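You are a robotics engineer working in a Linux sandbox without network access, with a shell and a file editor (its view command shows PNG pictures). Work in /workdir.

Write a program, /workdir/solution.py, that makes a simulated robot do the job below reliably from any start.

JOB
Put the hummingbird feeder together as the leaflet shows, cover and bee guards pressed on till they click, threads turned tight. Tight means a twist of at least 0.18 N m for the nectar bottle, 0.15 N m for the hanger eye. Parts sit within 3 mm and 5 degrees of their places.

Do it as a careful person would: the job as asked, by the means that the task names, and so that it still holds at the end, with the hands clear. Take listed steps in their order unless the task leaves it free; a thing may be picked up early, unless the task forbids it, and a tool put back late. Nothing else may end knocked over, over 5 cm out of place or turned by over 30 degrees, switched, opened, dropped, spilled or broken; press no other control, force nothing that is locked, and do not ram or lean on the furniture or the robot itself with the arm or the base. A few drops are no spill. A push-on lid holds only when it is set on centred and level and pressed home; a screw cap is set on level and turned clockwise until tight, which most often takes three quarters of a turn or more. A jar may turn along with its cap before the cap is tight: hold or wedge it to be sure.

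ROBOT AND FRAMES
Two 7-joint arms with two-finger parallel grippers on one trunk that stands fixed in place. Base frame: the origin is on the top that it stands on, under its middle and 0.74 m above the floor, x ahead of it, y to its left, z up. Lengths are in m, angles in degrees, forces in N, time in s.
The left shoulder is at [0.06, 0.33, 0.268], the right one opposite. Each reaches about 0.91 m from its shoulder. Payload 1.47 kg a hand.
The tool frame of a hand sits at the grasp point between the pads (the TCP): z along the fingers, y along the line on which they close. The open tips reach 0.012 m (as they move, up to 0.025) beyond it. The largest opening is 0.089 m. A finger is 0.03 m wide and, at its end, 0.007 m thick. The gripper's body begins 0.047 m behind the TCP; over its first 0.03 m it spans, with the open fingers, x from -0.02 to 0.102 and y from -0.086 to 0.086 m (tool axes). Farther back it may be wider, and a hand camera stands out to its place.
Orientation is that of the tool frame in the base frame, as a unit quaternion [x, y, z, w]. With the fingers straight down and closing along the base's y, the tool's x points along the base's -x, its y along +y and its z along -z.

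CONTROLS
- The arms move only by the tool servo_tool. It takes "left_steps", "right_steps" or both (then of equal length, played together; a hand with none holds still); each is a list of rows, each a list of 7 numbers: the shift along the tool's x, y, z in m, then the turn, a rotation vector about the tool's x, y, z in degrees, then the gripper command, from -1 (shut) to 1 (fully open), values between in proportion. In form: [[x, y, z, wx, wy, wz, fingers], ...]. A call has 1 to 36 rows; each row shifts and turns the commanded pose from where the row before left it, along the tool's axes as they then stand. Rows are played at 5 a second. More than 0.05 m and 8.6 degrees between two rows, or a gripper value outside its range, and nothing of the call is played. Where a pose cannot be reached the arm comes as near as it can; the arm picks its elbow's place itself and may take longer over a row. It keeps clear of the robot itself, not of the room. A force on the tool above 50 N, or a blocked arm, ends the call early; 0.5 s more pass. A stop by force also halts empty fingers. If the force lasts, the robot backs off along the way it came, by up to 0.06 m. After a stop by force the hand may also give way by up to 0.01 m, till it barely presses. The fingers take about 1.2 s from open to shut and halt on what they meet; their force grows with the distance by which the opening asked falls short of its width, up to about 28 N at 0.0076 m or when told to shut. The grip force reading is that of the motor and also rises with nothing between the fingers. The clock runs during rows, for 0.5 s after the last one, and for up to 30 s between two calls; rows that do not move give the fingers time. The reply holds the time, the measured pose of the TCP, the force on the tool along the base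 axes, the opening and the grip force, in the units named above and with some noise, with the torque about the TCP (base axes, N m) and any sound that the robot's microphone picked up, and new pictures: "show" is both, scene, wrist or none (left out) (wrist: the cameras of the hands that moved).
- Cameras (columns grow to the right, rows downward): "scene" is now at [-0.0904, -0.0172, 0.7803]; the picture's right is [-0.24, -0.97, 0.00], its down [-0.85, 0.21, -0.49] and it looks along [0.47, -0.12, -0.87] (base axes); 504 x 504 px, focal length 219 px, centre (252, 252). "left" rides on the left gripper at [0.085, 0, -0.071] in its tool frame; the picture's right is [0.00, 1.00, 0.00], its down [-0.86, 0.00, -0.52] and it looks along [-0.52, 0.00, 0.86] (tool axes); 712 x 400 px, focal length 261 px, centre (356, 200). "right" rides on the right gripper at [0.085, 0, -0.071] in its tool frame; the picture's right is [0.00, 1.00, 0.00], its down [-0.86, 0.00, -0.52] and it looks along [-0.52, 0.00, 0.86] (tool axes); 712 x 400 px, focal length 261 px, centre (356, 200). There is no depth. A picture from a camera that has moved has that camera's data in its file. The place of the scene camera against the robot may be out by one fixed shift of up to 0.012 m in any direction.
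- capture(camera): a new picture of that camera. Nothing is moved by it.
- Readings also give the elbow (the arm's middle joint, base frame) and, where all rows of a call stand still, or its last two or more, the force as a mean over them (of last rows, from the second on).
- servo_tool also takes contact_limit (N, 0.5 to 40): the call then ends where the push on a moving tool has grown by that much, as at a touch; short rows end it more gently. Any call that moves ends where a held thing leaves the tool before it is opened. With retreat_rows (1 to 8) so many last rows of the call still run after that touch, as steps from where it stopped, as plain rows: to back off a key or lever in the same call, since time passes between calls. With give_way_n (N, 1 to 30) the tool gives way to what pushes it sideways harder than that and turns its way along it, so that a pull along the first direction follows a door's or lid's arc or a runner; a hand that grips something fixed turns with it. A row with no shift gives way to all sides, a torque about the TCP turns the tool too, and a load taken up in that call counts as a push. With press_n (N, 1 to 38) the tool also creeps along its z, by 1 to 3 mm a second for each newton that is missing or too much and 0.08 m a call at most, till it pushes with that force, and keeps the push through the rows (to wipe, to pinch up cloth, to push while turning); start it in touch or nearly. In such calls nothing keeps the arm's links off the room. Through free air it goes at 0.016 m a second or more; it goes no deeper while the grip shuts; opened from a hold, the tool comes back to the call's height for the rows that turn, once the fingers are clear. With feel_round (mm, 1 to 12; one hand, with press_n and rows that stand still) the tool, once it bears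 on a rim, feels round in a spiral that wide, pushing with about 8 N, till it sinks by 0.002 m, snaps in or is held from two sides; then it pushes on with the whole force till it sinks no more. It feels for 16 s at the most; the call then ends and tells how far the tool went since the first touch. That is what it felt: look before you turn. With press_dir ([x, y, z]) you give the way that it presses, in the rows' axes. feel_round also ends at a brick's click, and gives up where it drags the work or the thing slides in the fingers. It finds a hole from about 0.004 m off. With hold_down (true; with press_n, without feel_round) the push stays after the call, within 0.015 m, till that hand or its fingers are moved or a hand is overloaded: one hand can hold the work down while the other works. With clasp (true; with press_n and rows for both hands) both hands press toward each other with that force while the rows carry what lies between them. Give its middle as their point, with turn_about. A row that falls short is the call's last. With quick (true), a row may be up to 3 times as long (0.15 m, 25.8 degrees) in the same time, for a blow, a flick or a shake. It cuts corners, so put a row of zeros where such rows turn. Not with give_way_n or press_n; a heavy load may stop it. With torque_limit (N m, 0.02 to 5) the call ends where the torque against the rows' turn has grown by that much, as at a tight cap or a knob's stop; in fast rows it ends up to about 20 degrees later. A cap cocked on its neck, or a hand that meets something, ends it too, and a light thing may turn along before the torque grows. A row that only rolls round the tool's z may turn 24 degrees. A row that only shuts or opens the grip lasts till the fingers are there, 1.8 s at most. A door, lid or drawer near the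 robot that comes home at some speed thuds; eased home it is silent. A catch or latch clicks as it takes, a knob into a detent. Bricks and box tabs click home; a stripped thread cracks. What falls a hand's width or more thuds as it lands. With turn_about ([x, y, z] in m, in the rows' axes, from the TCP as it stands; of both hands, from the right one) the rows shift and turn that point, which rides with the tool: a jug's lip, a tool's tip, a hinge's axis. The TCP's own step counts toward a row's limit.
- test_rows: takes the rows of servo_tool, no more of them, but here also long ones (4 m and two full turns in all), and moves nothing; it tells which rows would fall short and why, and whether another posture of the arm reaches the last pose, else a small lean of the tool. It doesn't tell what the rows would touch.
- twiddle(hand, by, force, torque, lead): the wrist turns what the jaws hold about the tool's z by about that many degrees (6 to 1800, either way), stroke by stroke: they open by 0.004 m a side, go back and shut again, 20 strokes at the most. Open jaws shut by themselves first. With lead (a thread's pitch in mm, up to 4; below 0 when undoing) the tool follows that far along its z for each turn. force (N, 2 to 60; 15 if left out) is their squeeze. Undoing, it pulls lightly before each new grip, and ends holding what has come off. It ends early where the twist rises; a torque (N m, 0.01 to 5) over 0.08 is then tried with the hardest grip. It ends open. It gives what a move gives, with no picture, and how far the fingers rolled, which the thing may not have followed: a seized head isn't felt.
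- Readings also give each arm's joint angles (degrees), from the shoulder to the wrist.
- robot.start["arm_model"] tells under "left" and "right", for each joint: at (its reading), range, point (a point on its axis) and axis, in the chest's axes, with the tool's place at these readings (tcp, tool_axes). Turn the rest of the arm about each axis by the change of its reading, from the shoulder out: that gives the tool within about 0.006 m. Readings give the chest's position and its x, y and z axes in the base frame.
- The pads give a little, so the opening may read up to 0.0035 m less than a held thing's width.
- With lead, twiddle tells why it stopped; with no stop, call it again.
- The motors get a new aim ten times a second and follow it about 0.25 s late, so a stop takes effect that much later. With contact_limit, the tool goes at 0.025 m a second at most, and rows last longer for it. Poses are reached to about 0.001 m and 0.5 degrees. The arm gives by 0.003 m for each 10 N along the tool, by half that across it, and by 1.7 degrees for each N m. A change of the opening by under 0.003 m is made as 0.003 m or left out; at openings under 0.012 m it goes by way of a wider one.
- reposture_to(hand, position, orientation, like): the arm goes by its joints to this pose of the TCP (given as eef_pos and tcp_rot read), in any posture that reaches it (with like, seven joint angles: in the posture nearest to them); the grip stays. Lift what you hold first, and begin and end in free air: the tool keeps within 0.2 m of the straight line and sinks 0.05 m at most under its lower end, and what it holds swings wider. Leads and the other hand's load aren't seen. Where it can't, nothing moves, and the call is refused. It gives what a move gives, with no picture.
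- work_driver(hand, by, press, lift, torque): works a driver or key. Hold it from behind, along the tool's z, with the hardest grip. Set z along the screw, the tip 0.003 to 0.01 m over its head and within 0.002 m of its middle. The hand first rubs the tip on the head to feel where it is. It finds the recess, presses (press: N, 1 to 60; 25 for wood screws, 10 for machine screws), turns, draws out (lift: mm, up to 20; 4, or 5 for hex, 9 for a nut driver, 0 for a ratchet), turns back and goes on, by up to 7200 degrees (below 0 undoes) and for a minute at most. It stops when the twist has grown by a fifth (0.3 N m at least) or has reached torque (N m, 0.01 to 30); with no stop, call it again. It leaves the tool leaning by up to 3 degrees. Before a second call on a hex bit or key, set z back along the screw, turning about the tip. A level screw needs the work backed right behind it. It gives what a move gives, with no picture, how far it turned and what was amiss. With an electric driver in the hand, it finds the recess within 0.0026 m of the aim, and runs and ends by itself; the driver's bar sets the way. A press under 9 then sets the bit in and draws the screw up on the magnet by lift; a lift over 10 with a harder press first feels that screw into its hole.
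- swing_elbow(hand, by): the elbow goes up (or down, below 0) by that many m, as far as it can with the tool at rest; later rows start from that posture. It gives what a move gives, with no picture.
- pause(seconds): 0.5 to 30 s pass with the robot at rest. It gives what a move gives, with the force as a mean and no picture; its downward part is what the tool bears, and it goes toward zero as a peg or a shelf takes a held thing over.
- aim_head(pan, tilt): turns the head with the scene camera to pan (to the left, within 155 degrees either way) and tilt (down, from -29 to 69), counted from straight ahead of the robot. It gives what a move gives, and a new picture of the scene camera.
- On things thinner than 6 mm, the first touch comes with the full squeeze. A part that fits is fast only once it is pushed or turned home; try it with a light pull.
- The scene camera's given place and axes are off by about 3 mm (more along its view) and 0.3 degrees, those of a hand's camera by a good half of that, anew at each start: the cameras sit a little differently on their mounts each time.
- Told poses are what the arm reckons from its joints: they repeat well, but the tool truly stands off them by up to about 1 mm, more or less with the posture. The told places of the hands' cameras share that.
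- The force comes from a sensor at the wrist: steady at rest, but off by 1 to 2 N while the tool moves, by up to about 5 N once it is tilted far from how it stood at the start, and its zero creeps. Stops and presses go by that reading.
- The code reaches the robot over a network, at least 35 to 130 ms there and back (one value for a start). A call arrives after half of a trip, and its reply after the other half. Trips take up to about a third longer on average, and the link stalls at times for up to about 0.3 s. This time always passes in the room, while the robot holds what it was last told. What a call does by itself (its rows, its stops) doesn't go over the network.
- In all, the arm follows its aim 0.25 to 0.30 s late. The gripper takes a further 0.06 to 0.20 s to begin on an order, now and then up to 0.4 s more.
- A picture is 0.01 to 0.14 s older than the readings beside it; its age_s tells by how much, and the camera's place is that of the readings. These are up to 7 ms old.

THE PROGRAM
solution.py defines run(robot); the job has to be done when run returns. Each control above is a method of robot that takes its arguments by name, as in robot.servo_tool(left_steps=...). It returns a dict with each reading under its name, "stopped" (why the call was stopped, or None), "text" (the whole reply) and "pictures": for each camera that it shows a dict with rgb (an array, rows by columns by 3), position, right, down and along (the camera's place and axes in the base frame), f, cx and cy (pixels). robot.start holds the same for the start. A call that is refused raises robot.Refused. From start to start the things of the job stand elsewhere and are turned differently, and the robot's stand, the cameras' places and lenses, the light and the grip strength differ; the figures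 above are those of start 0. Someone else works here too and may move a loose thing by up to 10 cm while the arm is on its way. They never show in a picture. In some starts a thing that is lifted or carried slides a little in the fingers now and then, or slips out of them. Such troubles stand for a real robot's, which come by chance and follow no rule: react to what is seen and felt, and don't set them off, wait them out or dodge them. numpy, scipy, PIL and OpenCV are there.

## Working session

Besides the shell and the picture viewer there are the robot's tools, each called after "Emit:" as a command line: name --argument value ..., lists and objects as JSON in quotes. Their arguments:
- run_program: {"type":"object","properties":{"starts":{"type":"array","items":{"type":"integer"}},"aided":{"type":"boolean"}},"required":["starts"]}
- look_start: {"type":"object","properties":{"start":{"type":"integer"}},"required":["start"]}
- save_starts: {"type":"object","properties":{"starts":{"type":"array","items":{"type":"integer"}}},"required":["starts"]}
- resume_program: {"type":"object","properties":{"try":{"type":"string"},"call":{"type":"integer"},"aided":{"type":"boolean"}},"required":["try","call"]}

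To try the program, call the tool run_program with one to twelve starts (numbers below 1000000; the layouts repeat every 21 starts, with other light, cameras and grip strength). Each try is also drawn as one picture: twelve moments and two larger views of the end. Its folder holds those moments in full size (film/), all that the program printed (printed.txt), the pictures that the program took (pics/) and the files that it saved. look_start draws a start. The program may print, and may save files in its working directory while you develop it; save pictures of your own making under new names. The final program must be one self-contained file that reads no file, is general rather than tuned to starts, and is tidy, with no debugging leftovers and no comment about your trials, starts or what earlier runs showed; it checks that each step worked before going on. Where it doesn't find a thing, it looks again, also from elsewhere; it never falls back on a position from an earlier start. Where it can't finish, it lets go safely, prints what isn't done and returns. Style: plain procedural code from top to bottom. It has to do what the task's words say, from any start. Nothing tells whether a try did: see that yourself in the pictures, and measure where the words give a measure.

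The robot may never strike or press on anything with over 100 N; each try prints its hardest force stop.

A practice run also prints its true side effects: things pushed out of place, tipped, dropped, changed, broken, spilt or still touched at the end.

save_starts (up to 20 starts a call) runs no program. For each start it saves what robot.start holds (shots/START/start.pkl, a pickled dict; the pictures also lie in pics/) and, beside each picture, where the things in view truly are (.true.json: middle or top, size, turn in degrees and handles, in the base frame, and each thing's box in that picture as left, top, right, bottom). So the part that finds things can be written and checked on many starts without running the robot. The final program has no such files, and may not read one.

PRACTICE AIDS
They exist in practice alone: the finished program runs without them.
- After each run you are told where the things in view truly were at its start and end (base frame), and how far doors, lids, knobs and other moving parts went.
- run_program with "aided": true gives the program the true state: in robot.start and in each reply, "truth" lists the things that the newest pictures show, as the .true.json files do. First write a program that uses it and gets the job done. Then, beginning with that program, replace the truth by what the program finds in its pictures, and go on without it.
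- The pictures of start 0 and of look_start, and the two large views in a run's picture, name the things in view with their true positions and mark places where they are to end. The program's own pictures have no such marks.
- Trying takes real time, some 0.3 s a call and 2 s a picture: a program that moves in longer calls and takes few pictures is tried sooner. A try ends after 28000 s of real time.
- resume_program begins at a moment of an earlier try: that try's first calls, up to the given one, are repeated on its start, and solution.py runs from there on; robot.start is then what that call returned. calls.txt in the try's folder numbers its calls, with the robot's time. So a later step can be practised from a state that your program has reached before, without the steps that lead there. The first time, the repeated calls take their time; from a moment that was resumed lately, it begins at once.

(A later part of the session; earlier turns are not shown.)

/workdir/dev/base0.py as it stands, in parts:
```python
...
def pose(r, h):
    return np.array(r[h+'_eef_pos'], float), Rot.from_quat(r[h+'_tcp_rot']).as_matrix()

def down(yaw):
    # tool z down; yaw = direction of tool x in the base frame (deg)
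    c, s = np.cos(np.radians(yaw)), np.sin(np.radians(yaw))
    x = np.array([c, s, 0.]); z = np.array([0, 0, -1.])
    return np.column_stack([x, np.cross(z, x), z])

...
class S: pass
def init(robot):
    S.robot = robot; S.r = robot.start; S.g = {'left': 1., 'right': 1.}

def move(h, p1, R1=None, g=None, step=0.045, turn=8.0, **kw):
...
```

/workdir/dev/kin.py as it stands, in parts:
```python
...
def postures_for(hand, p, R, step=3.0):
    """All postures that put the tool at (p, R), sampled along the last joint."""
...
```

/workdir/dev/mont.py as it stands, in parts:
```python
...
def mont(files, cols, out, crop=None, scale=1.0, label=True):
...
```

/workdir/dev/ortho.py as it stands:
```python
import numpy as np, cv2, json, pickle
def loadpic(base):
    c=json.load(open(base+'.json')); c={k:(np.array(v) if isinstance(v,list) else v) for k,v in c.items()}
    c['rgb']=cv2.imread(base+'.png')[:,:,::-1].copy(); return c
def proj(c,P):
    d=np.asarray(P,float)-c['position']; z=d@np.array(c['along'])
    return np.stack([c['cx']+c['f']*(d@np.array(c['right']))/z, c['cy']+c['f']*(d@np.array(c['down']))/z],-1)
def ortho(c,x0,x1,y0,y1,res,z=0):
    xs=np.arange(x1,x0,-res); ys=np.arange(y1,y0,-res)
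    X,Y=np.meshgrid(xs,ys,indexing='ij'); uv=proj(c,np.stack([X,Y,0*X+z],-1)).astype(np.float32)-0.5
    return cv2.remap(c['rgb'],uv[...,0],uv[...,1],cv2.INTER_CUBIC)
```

View /workdir/tmp/a.png

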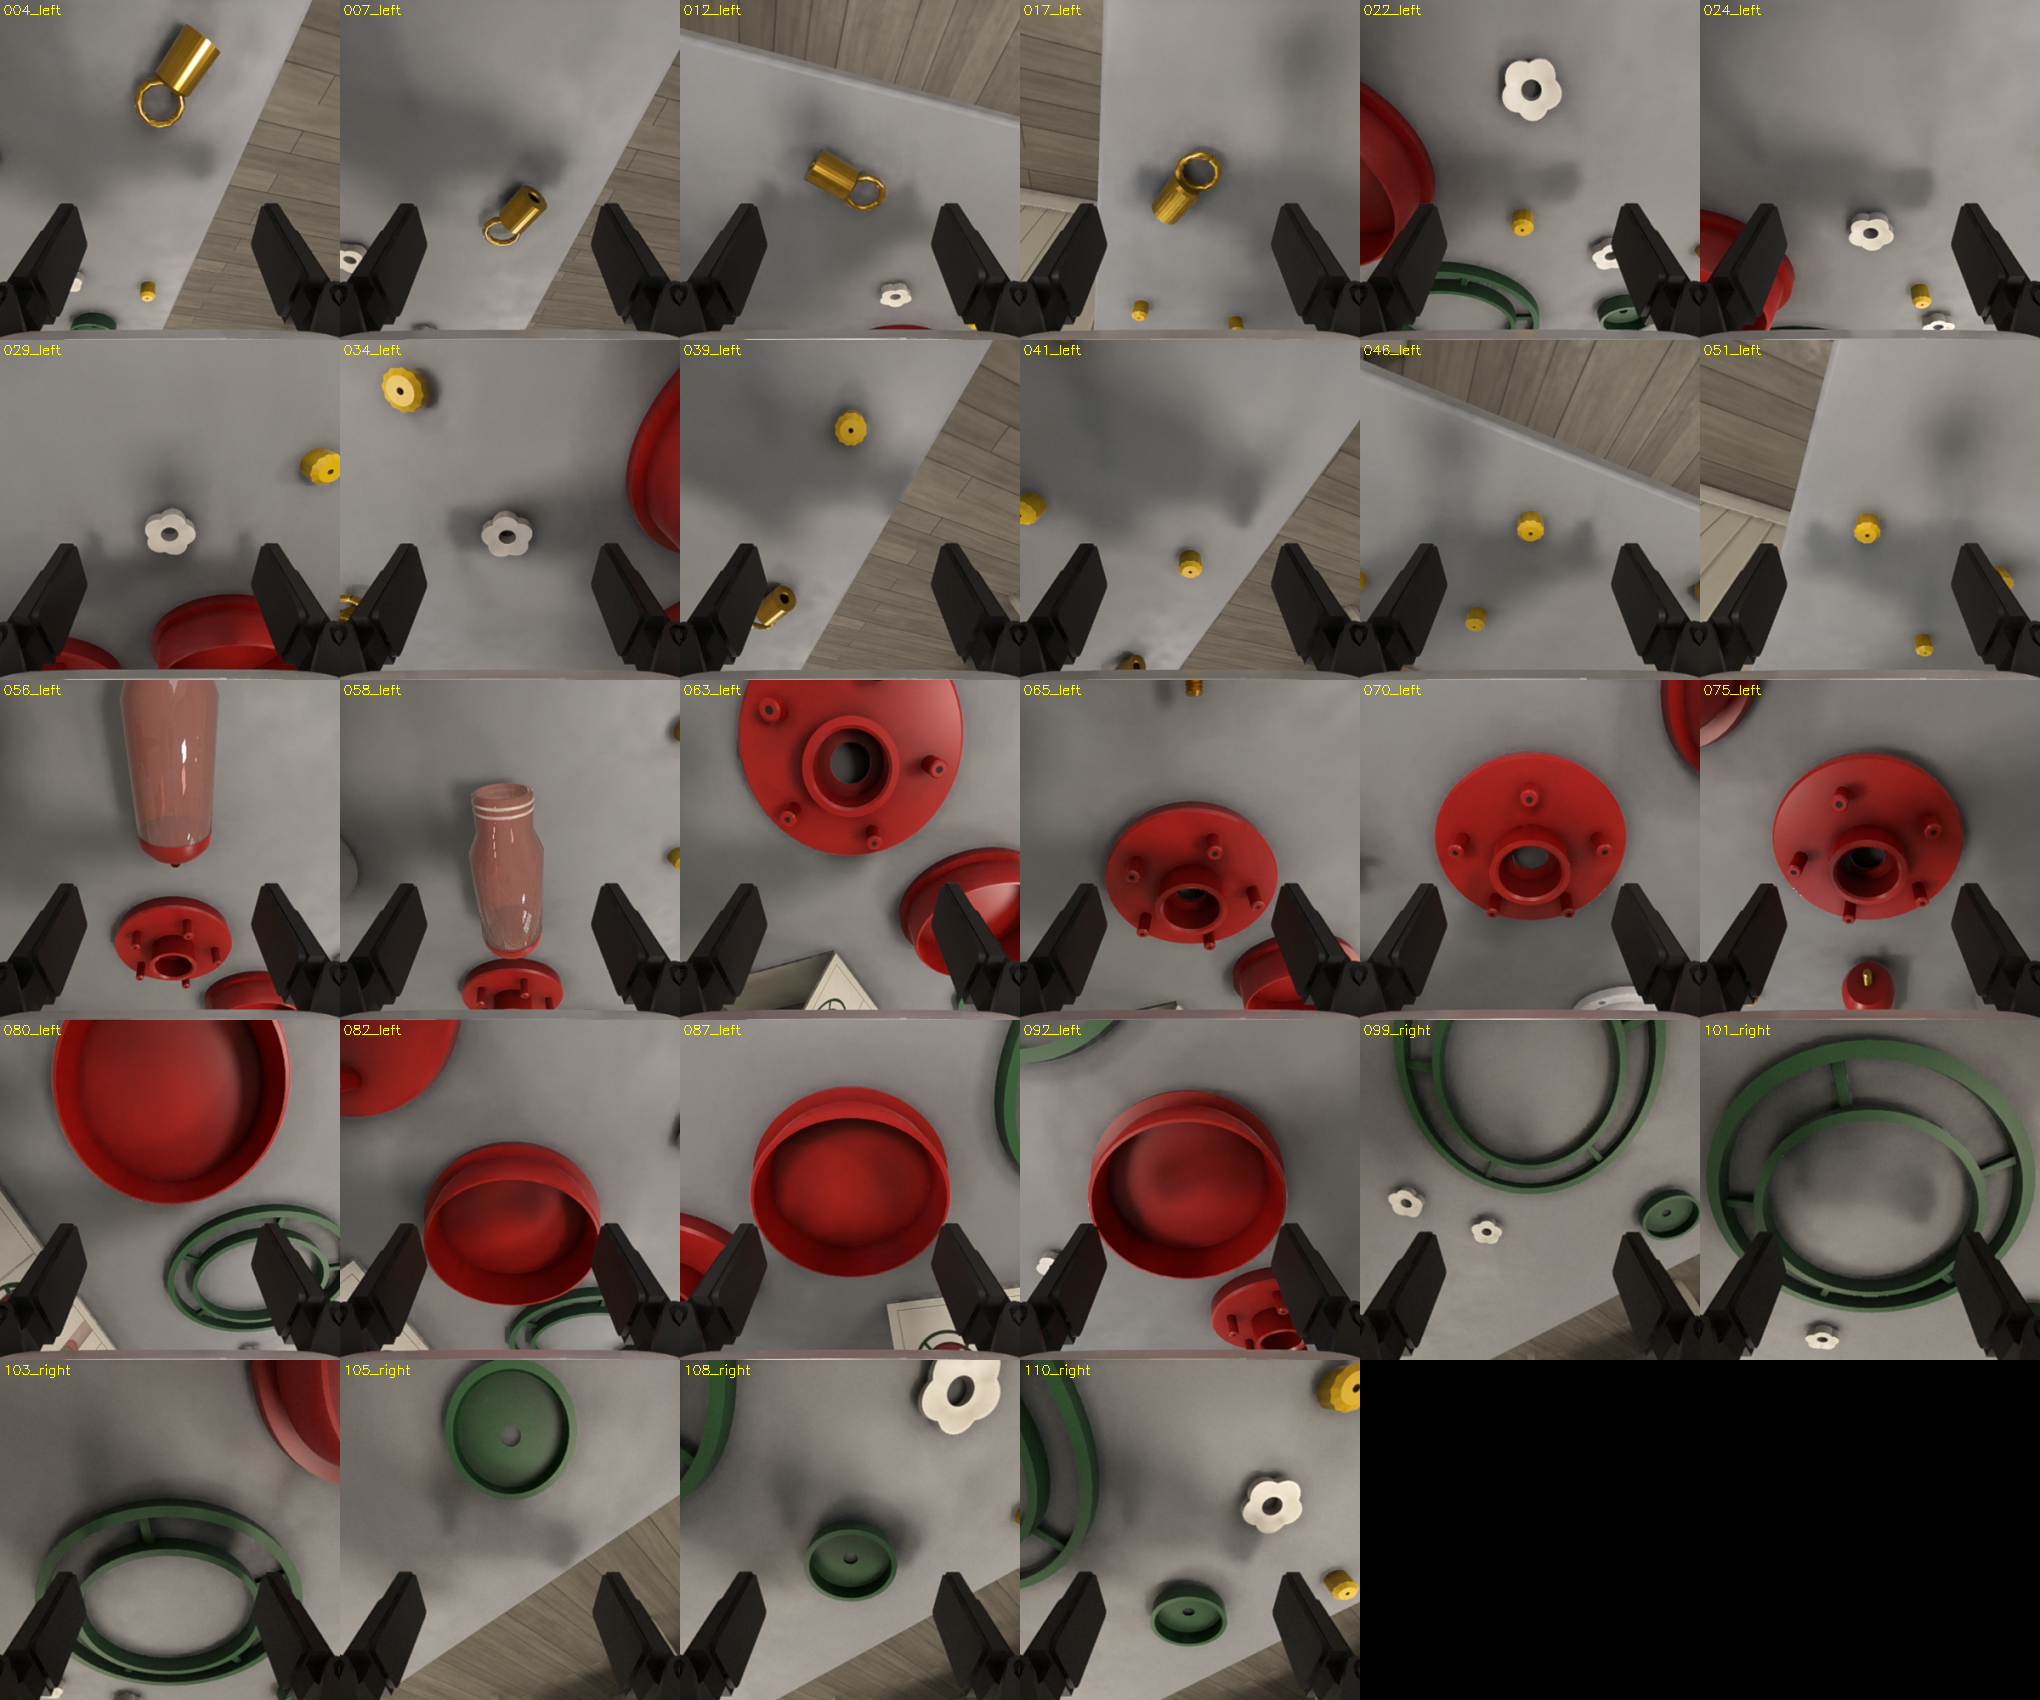

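```bash
cd /workdir; cat > dev/t.py <<'EOF'
import sys; sys.path.insert(0,'dev')
from ortho import *; from mont import *
D='runs/005_start14/pics/'
def view(n,x,y,z,half,px=500):
    c=loadpic(D+n); res=2*half/px
    o=ortho(c,x-half,x+half,y-half,y+half,res,z)[:px,:px,::-1].copy()
    o=np.clip(o.astype(float)*1.3,0,255).astype(np.uint8)
    st=0.005 if half<0.04 else 0.01
    for k in np.arange(-int(half/st),int(half/st)+1):
        u=int(round(px/2+k*st/res)); L=14 if k%2==0 else 7
        cv2.line(o,(u,px//2-L//2),(u,px//2+L//2),(255,255,0),1); cv2.line(o,(px//2-L//2,u),(px//2+L//2,u),(255,255,0),1)
    cv2.putText(o,f'{n} z={z} tick {st}',(3,14),0,0.5,(0,255,255),1)
    return o
ims=[view('022_left',0.461,-0.075,0.008,0.02),view('039_left',0.381,0.192,0.014,0.02),view('004_left',0.493,0.064,0.011,0.035),view('105_right',0.685,-0.165,0.002,0.035),
view('063_left',0.248,-0.124,0.034,0.07),view('070_left',0.248,-0.124,0.034,0.07),view('080_left',0.403,-0.203,0.034,0.075),view('099_right',0.569,-0.3,0.012,0.1)]
mont(ims,4,'tmp/a.png')
EOF
python3 dev/t.py
```

```text
(no output)
```

View /workdir/tmp/a.png

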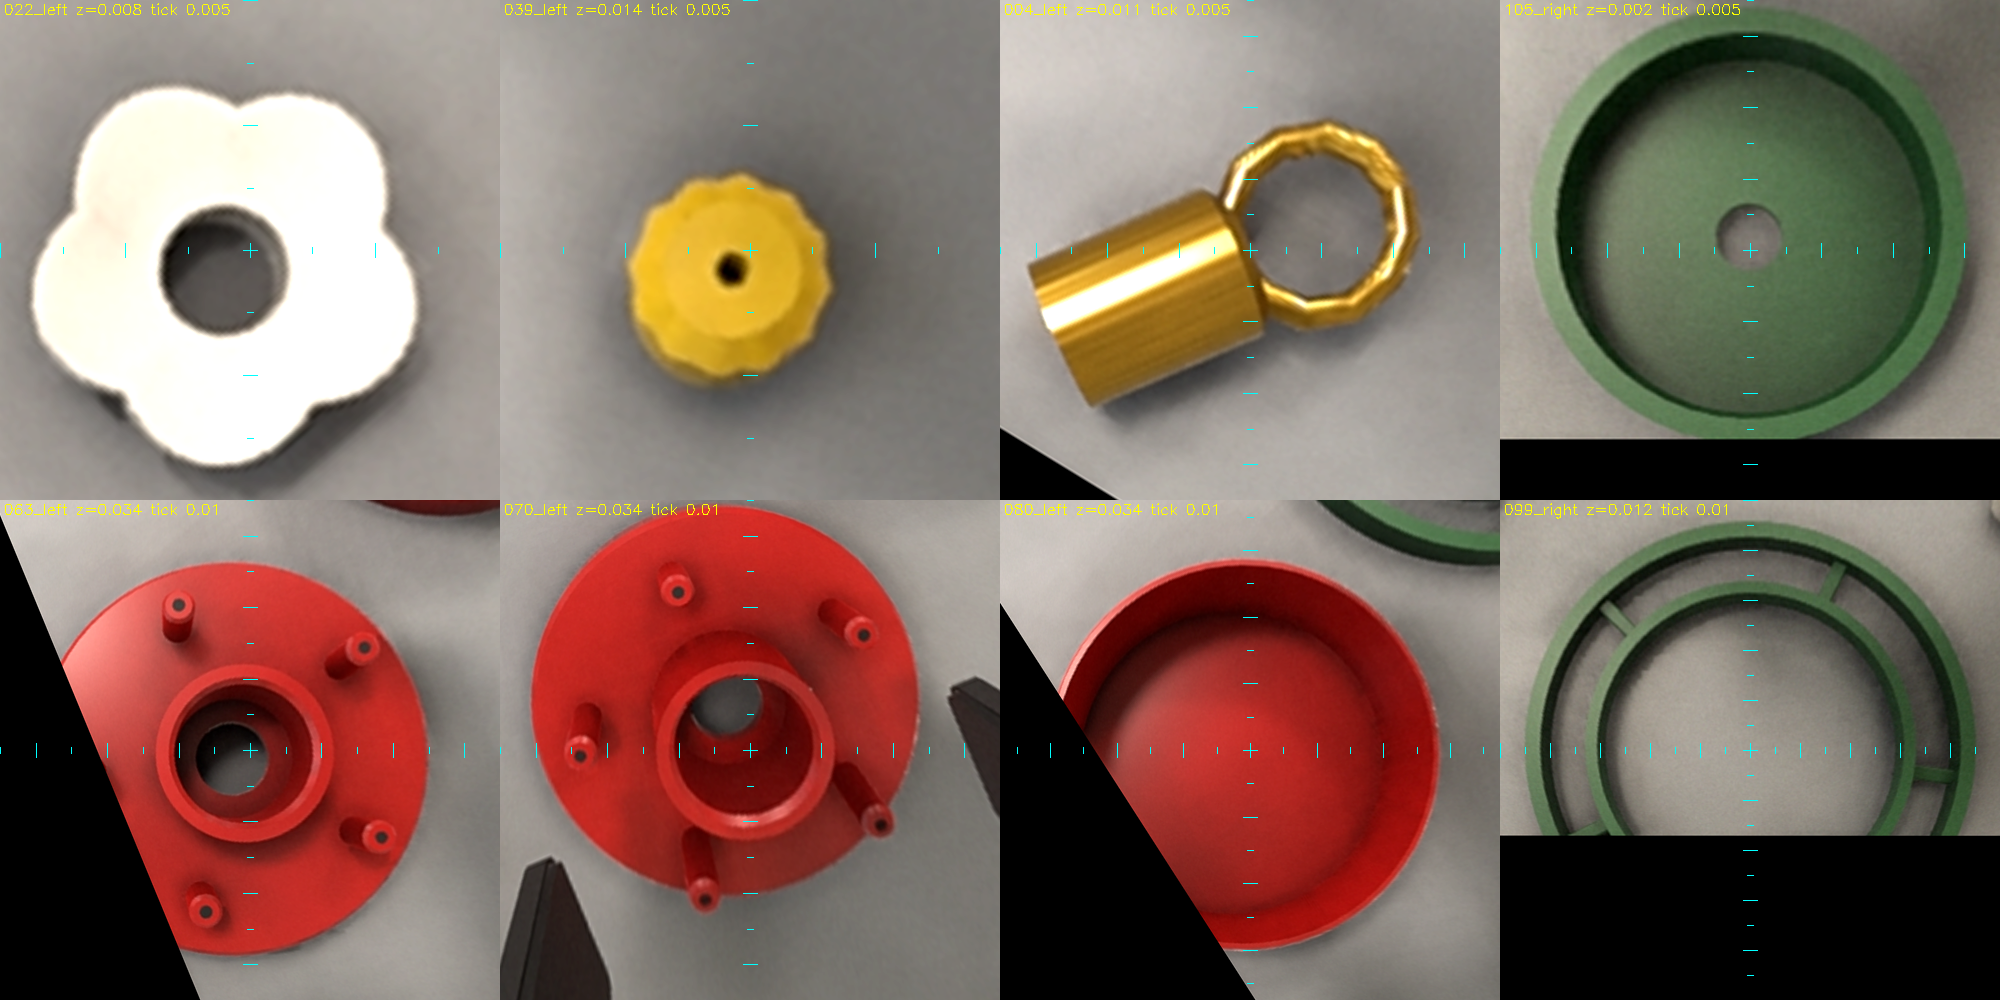

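```bash
cd /workdir; cat > dev/meas.py <<'EOF'
import sys; sys.path.insert(0,'dev')
from ortho import *; from mont import *
from scipy.optimize import least_squares
from scipy.spatial.transform import Rotation as Rot
from scipy import ndimage as ndi
np.set_printoptions(precision=2,suppress=True,linewidth=150)
D='runs/005_start14/pics/'
def adj(c,e):
    A=np.array([c['right'],c['down'],c['along']]).T
    A2=A@Rot.from_rotvec(e[3:6]).as_matrix()
    d=dict(c); d.update(position=c['position']+A@e[:3],right=A2[:,0],down=A2[:,1],along=A2[:,2]); 
    if len(e)>6: d['f']=c['f']*(1+e[6])
    return d
def dot(c,P,rad,kind):
    res=0.0001; half=0.006
    o=ortho(c,P[0]-half,P[0]+half,P[1]-half,P[1]+half,res,P[2]).astype(float)
    g=o[...,0]
    L=ndi.gaussian_laplace(g,rad/res*0.7)
    n=L.shape[0]; yy,xx=np.mgrid[:n,:L.shape[1]]
    L[np.hypot(yy-n/2,xx-n/2)>42]=-1e9
    i,j=np.unravel_index(L.argmax(),L.shape)
    return proj(c,[P[0]+half-i*res,P[1]+half-j*res,P[2]])
if __name__=='__main__':
    obs=[]; pts=[]
    for n in ['039','041','046','051']:
        c=loadpic(D+n+'_left'); obs.append((c,0,dot(c,[0.381-0.001,0.192+0.001,0.014],0.0012,0)))
    pts.append([0.381,0.192,0.014])
    a0=np.radians(26)
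    for k in range(5):
        a=a0+k*2*np.pi/5; P=np.array([0.248+0.046*np.cos(a),-0.124+0.046*np.sin(a),0.035]); pts.append(P)
        for n in ['063','065','070','075']:
            c=loadpic(D+n+'_left'); uv=proj(c,P)
            if uv[1]>8: obs.append((c,k+1,dot(c,P,0.0018,0)))
    def f(x):
        P=x[6:].reshape(-1,3)
        return np.concatenate([proj(adj(c,x[:6]),P[k])-uv for c,k,uv in obs]+[x[:3]/0.002*0.3,x[3:6]/0.003*0.3,[(P[0,2]-0.014)/0.0003]])
    r=least_squares(f,np.r_[np.zeros(6),np.ravel(pts)],loss='soft_l1',f_scale=0.5,x_scale=0.001)
    print(r.x[:3]*1000,np.degrees(r.x[3:6])); P=r.x[6:].reshape(-1,3); print(P*1000); print(f(r.x)[:-7].reshape(-1,2).T)
    ctr=P[1:].mean(0); print(ctr*1000,np.linalg.norm(P[1:]-ctr,axis=1)*1000,np.degrees(np.arctan2(*(P[1:]-ctr)[:,1::-1].T)))
    np.save('tmp/e14.npy',r.x)
EOF
python3 dev/meas.py
```

```text
[-0.83  1.92  0.94] [0.15 0.56 0.42]
[[ 381.18  193.45   14.  ]
 [ 290.44 -105.19   33.36]
 [ 243.74  -77.55   33.48]
 [ 204.82 -114.5    35.88]
 [ 225.58 -162.5    34.73]
 [ 278.38 -157.7    33.55]]
[[ 0.    0.22  0.05  0.4  -0.05 -0.04  0.41 -0.5  -0.8  -0.22 -0.01 -0.27  3.75 -5.94  0.8   0.12 -6.58  0.57 -0.51  0.19 -0.21  0.41  0.04]
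 [-0.39  0.55 -0.18 -0.13 -0.68 -0.03  0.25 -0.07  0.35 -1.1   0.12  3.84 -0.26 -0.37  0.45  0.23 -1.73  0.27  0.21 -0.05 -0.26  0.04  0.16]]
[ 248.59 -123.49   34.2 ] [45.68 46.2  44.72 45.3  45.37] [  23.62   96.03  168.39 -120.53  -48.95]
```

```bash
cd /workdir; python3 - <<'EOF'
s=open('dev/meas.py').read()
s=s.replace("g=o[...,0]\n","g=(o[...,0]-o[...,2])/(o[...,0]+o[...,2]+10)\n").replace("a0=np.radians(26)","a0=np.radians(23.8)")
open('dev/meas.py','w').write(s)
EOF
python3 dev/meas.py; cat > dev/t.py <<'EOF'
import sys; sys.path.insert(0,'dev')
from meas import *
e=np.load('tmp/e14.npy')
def over(n,ctr,circles,half,sc=None,e=e):
    c=adj(loadpic(D+n),e[:6]); uv=proj(c,ctr); z=np.linalg.norm(np.array(ctr)-c['position']); hp=int(half/z*261)
    sc=660/(2*hp); M=np.array([[sc,0,330-sc*(uv[0]-0.5)],[0,sc,330-sc*(uv[1]-0.5)]])
    o=cv2.warpAffine(c['rgb'][:,:,::-1],M,(660,660),flags=cv2.INTER_CUBIC); o=np.clip((o/255.)**0.8*300,0,255).astype(np.uint8)
    a=np.radians(np.arange(0,360,6))
    for r,h in circles:
        for p in proj(c,np.column_stack([ctr[0]+r*np.cos(a),ctr[1]+r*np.sin(a),h+0*a])):
            cv2.circle(o,tuple(np.round((p-uv)*sc+330).astype(int)),1,(255,255,0),-1)
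    return o
cc=list(e[9:].reshape(5,3).mean(0)[:2])+[0.02]
C=[(0.065,0),(0.065,0.012),(0.0245,0.035),(0.0245,0.012)]
B=[(0.067,0),(0.067,0.006),(0.059,0.034)]
ims=[over(n+'_left',cc,C,0.085) for n in ['065','070','075']]+[over(n+'_left',[0.403,-0.203,0.02],B,0.085) for n in ['082','087','092']]
mont(ims,3,'tmp/a.png')
EOF
python3 dev/t.py
```

```text
[0.35 0.24 4.43] [ 0.59 -0.01  0.18]
[[ 379.72  193.73   14.  ]
 [ 290.55 -105.09   27.94]
 [ 243.82  -77.11   28.42]
 [ 203.71 -112.38   30.44]
 [ 225.42 -162.87   29.68]
 [ 278.29 -157.73   28.28]]
[[-0.59 -1.49 -2.21 -7.53 -0.04  0.51  0.58  0.54 -0.03 -0.03 -7.56  0.02  0.44 -8.85  3.83  1.42 -4.69 -5.88 -0.15  0.39  5.35  0.35  0.95]
 [ 0.06  7.99 -3.91 -0.12 -0.25  0.06 -0.08  0.15 -0.19  1.03 -0.35 -0.26  1.89 -0.1  -2.58  2.64 -0.41  0.46 -0.13  0.17 -2.36  0.28  0.11]]
[ 248.36 -123.04   28.95] [45.86 46.15 45.93 45.97 45.82] [  23.04   95.64  166.58 -119.93  -49.21]
```

View /workdir/tmp/a.png

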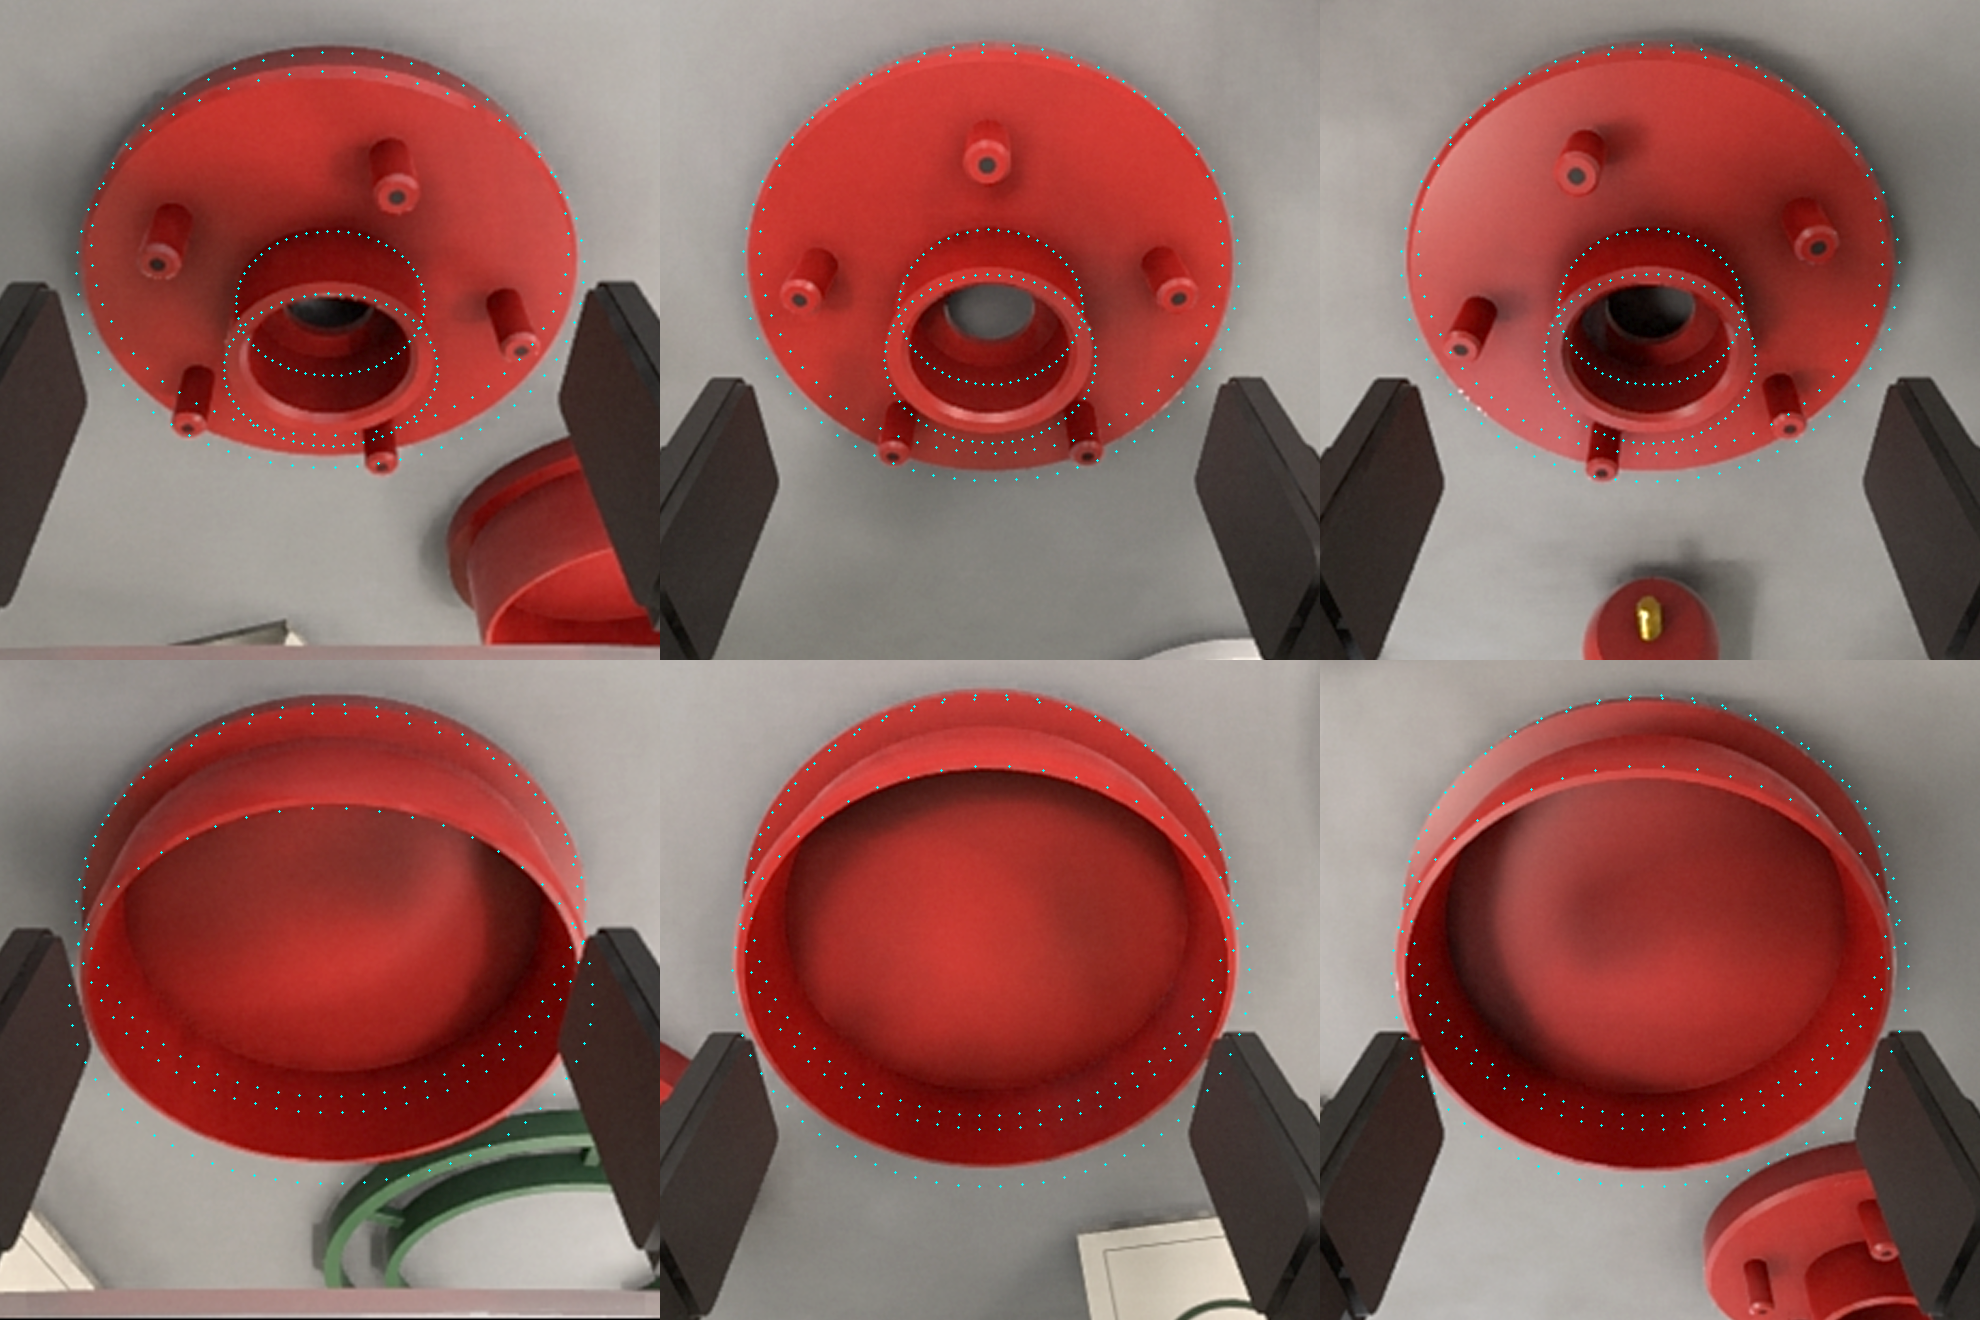

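```bash
cd /workdir; python3 - <<'EOF'
s=open('dev/meas.py').read()
a=s.index('def dot'); b=s.index("if __name__")
s=s[:a]+'''def dot(c,P,rad,lim=42):
    res=0.0001; half=0.008
    o=ortho(c,P[0]-half,P[0]+half,P[1]-half,P[1]+half,res,P[2]).astype(np.float32)
    g=o[...,0]-o[...,2]
    inner=ndi.gaussian_filter(g,rad/res*0.35)
    ring=np.min([ndi.shift(inner,1.7*rad/res*np.array([np.cos(a),np.sin(a)]),order=1) for a in np.arange(8)*np.pi/4],0)
    L=ring-inner
    n=L.shape[0]; yy,xx=np.mgrid[:n,:L.shape[1]]
    L[np.hypot(yy-n/2,xx-n/2)>lim]=-1e9
    i,j=np.unravel_index(L.argmax(),L.shape)
    w=np.clip(inner[i,j]+0.6*L[i,j]-g,0,None)*(np.hypot(yy-i,xx-j)<1.6*rad/res)
    i,j=(w*yy).sum()/w.sum(),(w*xx).sum()/w.sum()
    return proj(c,[P[0]+half-i*res,P[1]+half-j*res,P[2]])
'''+s[b:].replace(",0.0012,0)",",0.0012)").replace(",0.0018,0)",",0.0018,55)")
open('dev/meas.py','w').write(s)
EOF
python3 dev/meas.py; python3 dev/t.py
```

```text
[0.34 1.74 0.41] [0.11 0.1  0.12]
[[ 381.11  193.48   14.  ]
 [ 290.57 -105.11   32.97]
 [ 244.23  -77.3    32.89]
 [ 203.46 -112.76   32.94]
 [ 224.61 -162.51   33.33]
 [ 278.42 -157.73   33.05]]
[[-0.04 -0.04 -0.49  0.08  0.06 -0.11  0.1  -0.1  -0.08  0.08 -0.11  0.03 -0.03  0.09 -0.05 -0.11  0.86  0.12  0.05  0.14 -0.13 -0.04  0.02]
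 [ 0.09  0.3  -0.23 -0.1  -0.09 -0.05  0.06  0.   -0.05 -0.    0.08 -0.12  0.06  0.08 -0.11  0.25 -6.58  0.42  0.09 -0.04  0.06  0.01 -0.05]]
[ 248.26 -123.08   33.04] [45.98 45.96 45.97 45.98 45.94] [  23.01   95.03  167.03 -120.95  -48.96]
```

```bash
cd /workdir; cat > dev/prof.py <<'EOF'
import sys; sys.path.insert(0,'dev')
from meas import *
def heat(cams,ctr,rs,hs,na=120):
    a=np.linspace(0,2*np.pi,na,endpoint=False); H=np.zeros((len(hs),len(rs)))
    for c in cams:
        im=np.sqrt(c['rgb'].astype(np.float32))
        gx=cv2.Sobel(im,cv2.CV_32F,1,0); gy=cv2.Sobel(im,cv2.CV_32F,0,1)
        for i,h in enumerate(hs):
            P=np.stack([ctr[0]+rs[:,None]*np.cos(a),ctr[1]+rs[:,None]*np.sin(a),h+0*rs[:,None]*a],-1)
            uv=proj(c,P).astype(np.float32)-0.5; t=np.roll(uv,1,1)-np.roll(uv,-1,1); t/=np.linalg.norm(t,axis=-1,keepdims=True)
            g=cv2.remap(gx,uv[...,0],uv[...,1],cv2.INTER_CUBIC)*t[...,1:]-cv2.remap(gy,uv[...,0],uv[...,1],cv2.INTER_CUBIC)*t[...,:1]
            H[i]+=np.minimum(np.linalg.norm(g,axis=-1),12).mean(1)
    return H/len(cams)
def peaks(name,cams,ctr,r0,r1,h0,h1,n=9,opt=None):
    ctr=np.array(ctr,float)
    if opt:
        from scipy.optimize import minimize
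        f=lambda x:-sum(heat(cams,x[:2]/1000,np.array([x[2+2*k]/1000]),np.array([x[3+2*k]/1000]))[0,0] for k in range(len(opt)))
        x0=np.r_[ctr*1000,np.ravel(opt)]
        r=minimize(f,x0,method='Nelder-Mead',options=dict(initial_simplex=np.vstack([x0,x0+np.eye(len(x0))*0.7]),xatol=0.03,fatol=0.01)); ctr=r.x[:2]/1000; print(r.x)
    rs=np.arange(r0,r1,0.0002); hs=np.arange(h0,h1,0.00025)
    H=heat(cams,ctr,rs,hs); m=(H==ndi.maximum_filter(H,7)); ii,jj=np.nonzero(m); o=np.argsort(-H[ii,jj])[:n]
    print(name,[(round(rs[jj[k]]*1000,1).item(),round(hs[ii[k]]*1000,1).item(),round(H[ii[k],jj[k]],1).item()) for k in o])
if __name__=='__main__':
    e=np.load('tmp/e14.npy')
    L=lambda ns:[adj(loadpic(D+n+'_left'),e[:6]) for n in ns]
    peaks('cover',L(['063','065','070','075']),[0.24826,-0.12308],0.008,0.07,-0.002,0.04,12)
    peaks('basin',L(['080','082','087','092']),[0.403,-0.202],0.045,0.07,-0.002,0.04,opt=[(59,34)])
    peaks('flower',L(['022','024','029','034']),[0.461,-0.074],0.003,0.017,-0.002,0.012,opt=[(5,8)])
    peaks('guard',L(['039','041','046','051']),[0.3811,0.1935],0.001,0.01,-0.002,0.017)
    R=lambda ns:[loadpic(D+n+'_right') for n in ns]
    peaks('ring',R(['099','101','103']),[0.569,-0.3],0.055,0.095,-0.004,0.017,opt=[(90,12),(61,12)])
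    peaks('moat',R(['105','108','110']),[0.686,-0.165],0.003,0.03,-0.004,0.018,opt=[(27,14)])
EOF
python3 dev/prof.py
```

```text
cover [(19.2, 34.7, 11.8), (64.8, 13.0, 10.2), (20.8, 36.8, 8.6), (24.6, 36.2, 8.5), (11.8, 12.2, 8.3), (63.0, 15.5, 8.1), (12.2, 15.0, 7.4), (10.8, 18.3, 7.2), (11.0, 16.8, 7.2), (9.2, 16.5, 6.4), (22.2, 31.5, 6.2), (19.0, 16.0, 5.1)]
[ 403.24 -201.9    58.39   34.09]
basin [(56.6, 34.5, 10.8), (58.4, 34.0, 8.7), (60.0, 31.8, 8.6), (66.8, 9.0, 4.6), (56.8, 4.5, 4.5), (58.8, 2.3, 4.3), (68.4, 24.8, 4.0), (66.8, 0.5, 4.0), (66.2, -2.0, 3.9)]
[460.68 -73.7    5.13   8.3 ]
flower [(5.2, 7.8, 12.0), (5.2, 8.0, 12.0), (3.0, 4.0, 7.6), (15.0, 9.5, 7.6), (3.2, 11.0, 7.1), (4.8, 1.7, 6.4), (15.2, 3.5, 5.1), (7.2, -2.0, 4.6), (3.2, -2.0, 4.3)]
guard [(1.2, 13.5, 12.0), (1.4, 13.5, 12.0), (1.2, 13.8, 12.0), (1.0, 13.8, 12.0), (1.2, 13.2, 12.0), (1.0, 13.5, 12.0), (1.2, 14.5, 12.0), (1.0, 14.5, 12.0), (1.4, 14.2, 12.0)]
[ 570.57 -300.26   90.53   11.31   60.88   13.14]
ring [(60.8, 13.0, 8.4), (84.4, 11.5, 7.9), (90.6, 11.3, 7.5), (61.0, 2.8, 6.9), (65.6, 13.5, 6.6), (84.4, 1.5, 6.6), (66.4, -1.2, 5.7), (82.4, 15.5, 5.6), (91.4, -3.0, 5.6)]
[ 686.45 -164.89   26.87   15.5 ]
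moat [(23.8, 15.5, 10.6), (4.6, 5.8, 9.6), (26.8, 15.5, 9.4), (23.6, 6.5, 7.5), (26.2, 3.5, 7.0), (3.0, 7.5, 6.9), (25.4, 0.8, 5.9), (28.6, 1.8, 5.6), (27.4, 12.3, 5.4)]
```

```bash
cd /workdir
cd dev; cat > e3lib.py <<'EOF'
np.set_printoptions(precision=3,suppress=True,linewidth=170)
def qnow(h): return np.radians(S.r[h+'_joint angles'])
def best(h,p,R):
    Q=postures_for(h,p,R,1.0)
    if not len(Q): return None
    c=np.abs(Q[:,2])+0.5*np.abs(Q[:,4])+0.05*np.abs(Q-qnow(h)).sum(1)
    return Q[c.argmin()]
def rep(h,p,R):
    q=best(h,np.array(p,float),R)
    if q is None: print('no ik',p); return False
    try:
        S.r=S.robot.reposture_to(hand=h,position=[float(v) for v in p],orientation=Rot.from_matrix(R).as_quat().tolist(),like=np.degrees(q).tolist())
    except S.robot.Refused as e:
        print('refused',p,np.degrees(q),e); return False
    if S.r['stopped']: print(S.r['stopped'])
    return True
STD=('t:','left_','right_','chest','head','left joints','right joints')
def say(tag,h='right'):
    r=S.r
    print(tag,'t',r['t'],np.array(r[h+'_eef_pos'])*1000,'F',r[h+'_wrist_force'],'T',r[h+'_ft_torque'],'w',r[h+'_gripper_width'],r[h+'_grasp_force'],[l for l in r['text'].split('\n') if not l.startswith(STD)])
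def G(w): return float(np.clip(2*w/0.0888-1,-1,1))
def grip(h,g,n=1):
    S.g[h]=g; S.r=S.robot.servo_tool(**{h+'_steps':[[0,0,0,0,0,0,g]]*n}); 
def still(h,n,**kw):
    S.r=S.robot.servo_tool(**{h+'_steps':[[0,0,0,0,0,0,S.g[h]]]*n},**kw)
def shot(cam,*names):
    r=S.robot.capture(camera=cam)
    for t in r.get('truth',[]):
        if any(n in t['name'] for n in names): print('   ',t['name'],t['centre'],t['yaw'],t['tilt'],t['foot_top_z'],{k:v for k,v in t.items() if k not in('name','centre','yaw','tilt','foot_top_z','size','box')})
    return r
def find(r,name,near):
    T=[t for t in r['truth'] if name in t['name']]
    return min(T,key=lambda t:np.hypot(t['centre'][0]-near[0],t['centre'][1]-near[1]))
def U(a): return np.array([np.cos(np.radians(a)),np.sin(np.radians(a)),0])
def Z(z): return np.array([0,0,z])
def upto(h,z): p=pose(S.r,h)[0]; move(h,[p[0],p[1],z])
EOF
cat > e3.py <<'EOF'
def run(robot):
    init(robot); h='right'
    rep('left',[0.4,0.35,0.35],down(180))
    B=np.array([0.4032,-0.2025,0])
    rep(h,[0.5,-0.25,0.25],down(180))
    r=shot(h,'ring','basin'); t=find(r,'ring',(0.569,-0.3)); c=np.array(t['centre'])*[1,1,0]
    a=t['yaw']+90+36+144-144   # gap between spokes
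    a=82
    R=down(a+90); off=0.0875*U(a)
    rep(h,c+off+Z(0.1),R); grip(h,G(0.018)); say('open')
    move(h,c+off+Z(0.04)); move(h,c+off+Z(0.0),contact_limit=4); say('table touch'); still(h,3); say('rest')
    upto(h,0.027); grip(h,-1); say('gripped'); shot(h,'ring')
    upto(h,0.075); say('lifted'); shot(h,'ring')
    move(h,B+off+Z(0.075)); shot(h,'ring','basin')
    move(h,B+off+Z(0.064)); move(h,B+off+Z(0.03),contact_limit=3); say('ring down'); shot(h,'ring','basin')
    grip(h,G(0.016)); upto(h,0.12); shot(h,'ring','basin')
    C=np.array([0.2483,-0.1237,0]); R=down(180+23)
    rep(h,C+Z(0.12),R); grip(h,G(0.06)); shot(h,'cover')
    move(h,C+Z(0.041)); say('at cover'); grip(h,-1); say('gripped')
    upto(h,0.085); shot(h,'cover'); say('lifted')
    R=down(180+46)
    move(h,B+Z(0.085),R); shot(h,'cover','basin')
    move(h,B+Z(0.06),contact_limit=4); say('cover touch'); shot(h,'cover','basin')
    for f in (8,14,20,26,32):
        still(h,5,press_n=f); say('press %d'%f)
    shot(h,'cover','basin','ring')
    grip(h,G(0.06)); upto(h,0.12); shot(h,'cover','basin','ring')
EOF
cat base0.py kin.py e3lib.py e3.py > ../solution.py
```

```text
(no output)
```

Emit:
run_program --starts '[14]' --aided true

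```text
start 14: the program ran to its end; ended at 54 s after 41 calls; force stops 0; side effects: none; picture: runs/006_start14/film.png
truly, at the start (base frame, m): feeder basin middle [0.403, -0.203, 0.017], turned -141.0 degrees; perch ring middle [0.569, -0.3, 0.006], turned -44.0 degrees; feeder flower middle [0.63, -0.475, 0.004], turned -162.0 degrees; feeder flower middle [0.598, -0.121, 0.004], turned 19.0 degrees; feeder flower middle [0.461, -0.075, 0.004], turned -94.0 degrees; feeder flower middle [0.671, -0.416, 0.004], turned 112.0 degrees; feeder flower middle [0.707, -0.344, 0.004], turned -99.0 degrees; ant moat middle [0.685, -0.165, 0.007], turned 50.0 degrees; feeder cover middle [0.248, -0.124, 0.018], turned -139.0 degrees; bee guard middle [0.514, -0.163, 0.007], turned -121.0 degrees; bee guard middle [0.381, 0.192, 0.007], turned 22.0 degrees; bee guard middle [0.656, -0.064, 0.007], turned -48.0 degrees; bee guard middle [0.299, 0.121, 0.007], turned -140.0 degrees; nectar bottle middle [0.171, 0.057, 0.026], turned 115.0 degrees; hanger eye middle [0.493, 0.064, 0.011], turned 23.0 degrees; leaflet middle [0.389, -0.526, 0.133], turned 135.0 degrees
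truly, at the end (base frame, m): feeder basin middle [0.405, -0.202, 0.017], turned -141.0 degrees; perch ring middle [0.405, -0.203, 0.014], turned -44.0 degrees; feeder flower middle [0.63, -0.475, 0.004], turned -162.0 degrees; feeder flower middle [0.598, -0.121, 0.004], turned 19.0 degrees; feeder flower middle [0.461, -0.075, 0.004], turned -94.0 degrees; feeder flower middle [0.671, -0.416, 0.004], turned 112.0 degrees; feeder flower middle [0.707, -0.344, 0.004], turned -99.0 degrees; ant moat middle [0.685, -0.165, 0.007], turned 50.0 degrees; feeder cover middle [0.405, -0.202, 0.041], turned -116.0 degrees; bee guard middle [0.514, -0.163, 0.007], turned -121.0 degrees; bee guard middle [0.381, 0.192, 0.007], turned 22.0 degrees; bee guard middle [0.656, -0.064, 0.007], turned -48.0 degrees; bee guard middle [0.299, 0.121, 0.007], turned -140.0 degrees; nectar bottle middle [0.171, 0.057, 0.026], turned 115.0 degrees; hanger eye middle [0.493, 0.064, 0.011], turned 23.0 degrees; leaflet middle [0.389, -0.526, 0.133], turned 135.0 degrees
8   36.8] F [-0.2, 0.2, -0.4] T [-0.01, -0.03, 0.0] w 0.0076 28.2 ["stopped in row 1 (right hand): the force on the tool changed by as much as was asked; the commanded pose now lies on the row's line, as far along as the tool got"]
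    feeder basin [0.403, -0.201, 0.017] -141.0 0 [0.0, 0.034] {}
    perch ring [0.404, -0.202, 0.018] -44.0 3 [0.005, 0.031] {}
    feeder basin [0.403, -0.201, 0.017] -141.0 0 [0.0, 0.034] {}
    perch ring [0.404, -0.202, 0.014] -44.0 0 [0.008, 0.02] {}
    feeder cover [0.248, -0.124, 0.018] -139.0 0 [0.0, 0.036] {}
at cover t 36.6 [ 248.3 -123.3   41.2] F [-0.4, 0.2, 0.0] T [-0.02, -0.04, 0.0] w 0.0605 0.1 []
gripped t 38.4 [ 248.3 -123.1   41.5] F [-0.5, 0.4, 0.1] T [0.04, -0.07, 0.02] w 0.0487 27.7 []
    feeder cover [0.248, -0.124, 0.062] -139.0 0 [0.044, 0.08] {}
lifted t 39.4 [ 248.2 -123.6   84.8] F [-0.2, 0.2, -0.6] T [-0.04, -0.01, 0.01] w 0.0487 27.0 []
    feeder basin [0.403, -0.201, 0.017] -141.0 0 [0.0, 0.034] {}
    feeder cover [0.404, -0.202, 0.062] -116.0 0 [0.044, 0.08] {}
stopped: stopped in row 1 (right hand): the force on the tool changed by as much as was asked; the commanded pose now lies on the row's line, as far along as the tool got
cover touch t 43.0 [ 403.1 -202.7   65. ] F [-0.4, 0.1, 1.5] T [-0.03, -0.03, 0.0] w 0.0487 27.1 ["stopped in row 1 (right hand): the force on the tool changed by as much as was asked; the commanded pose now lies on the row's line, as far along as the tool got"]
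    feeder basin [0.403, -0.203, 0.017] -141.0 0 [0.0, 0.034] {}
    feeder cover [0.403, -0.203, 0.042] -116.0 0 [0.024, 0.06] {}
press 8 t 44.7 [ 403.2 -202.4   64.9] F [-0.1, -1.1, 5.7] T [-0.04, 0.04, 0.01] w 0.0487 27.1 []
press 14 t 46.3 [ 403.7 -201.9   64.8] F [-1.7, -0.7, 11.7] T [-0.05, 0.09, 0.0] w 0.0487 27.3 []
press 20 t 48.0 [ 403.9 -201.8   64.6] F [-5.0, -2.7, 20.0] T [-0.06, 0.11, 0.02] w 0.0487 27.4 []
press 26 t 49.6 [ 404.2 -201.6   60.6] F [-6.6, -3.7, 24.0] T [-0.02, 0.18, 0.03] w 0.0487 27.7 ['heard: snap']
press 32 t 51.2 [ 405.  -201.1   60.6] F [-7.2, -3.8, 31.0] T [-0.13, 0.29, 0.03] w 0.0487 27.9 []
    feeder basin [0.404, -0.202, 0.017] -141.0 0 [0.0, 0.034] {}
    perch ring [0.405, -0.202, 0.014] -44.0 0 [0.008, 0.02] {}
    feeder cover [0.404, -0.202, 0.041] -116.0 0 [0.022, 0.059] {}
    feeder basin [0.405, -0.202, 0.017] -141.0 0 [0.0, 0.034] {}
    perch ring [0.405, -0.203, 0.014] -44.0 0 [0.008, 0.02] {}
    feeder cover [0.405, -0.202, 0.041] -116.0 0 [0.023, 0.059] {}
```

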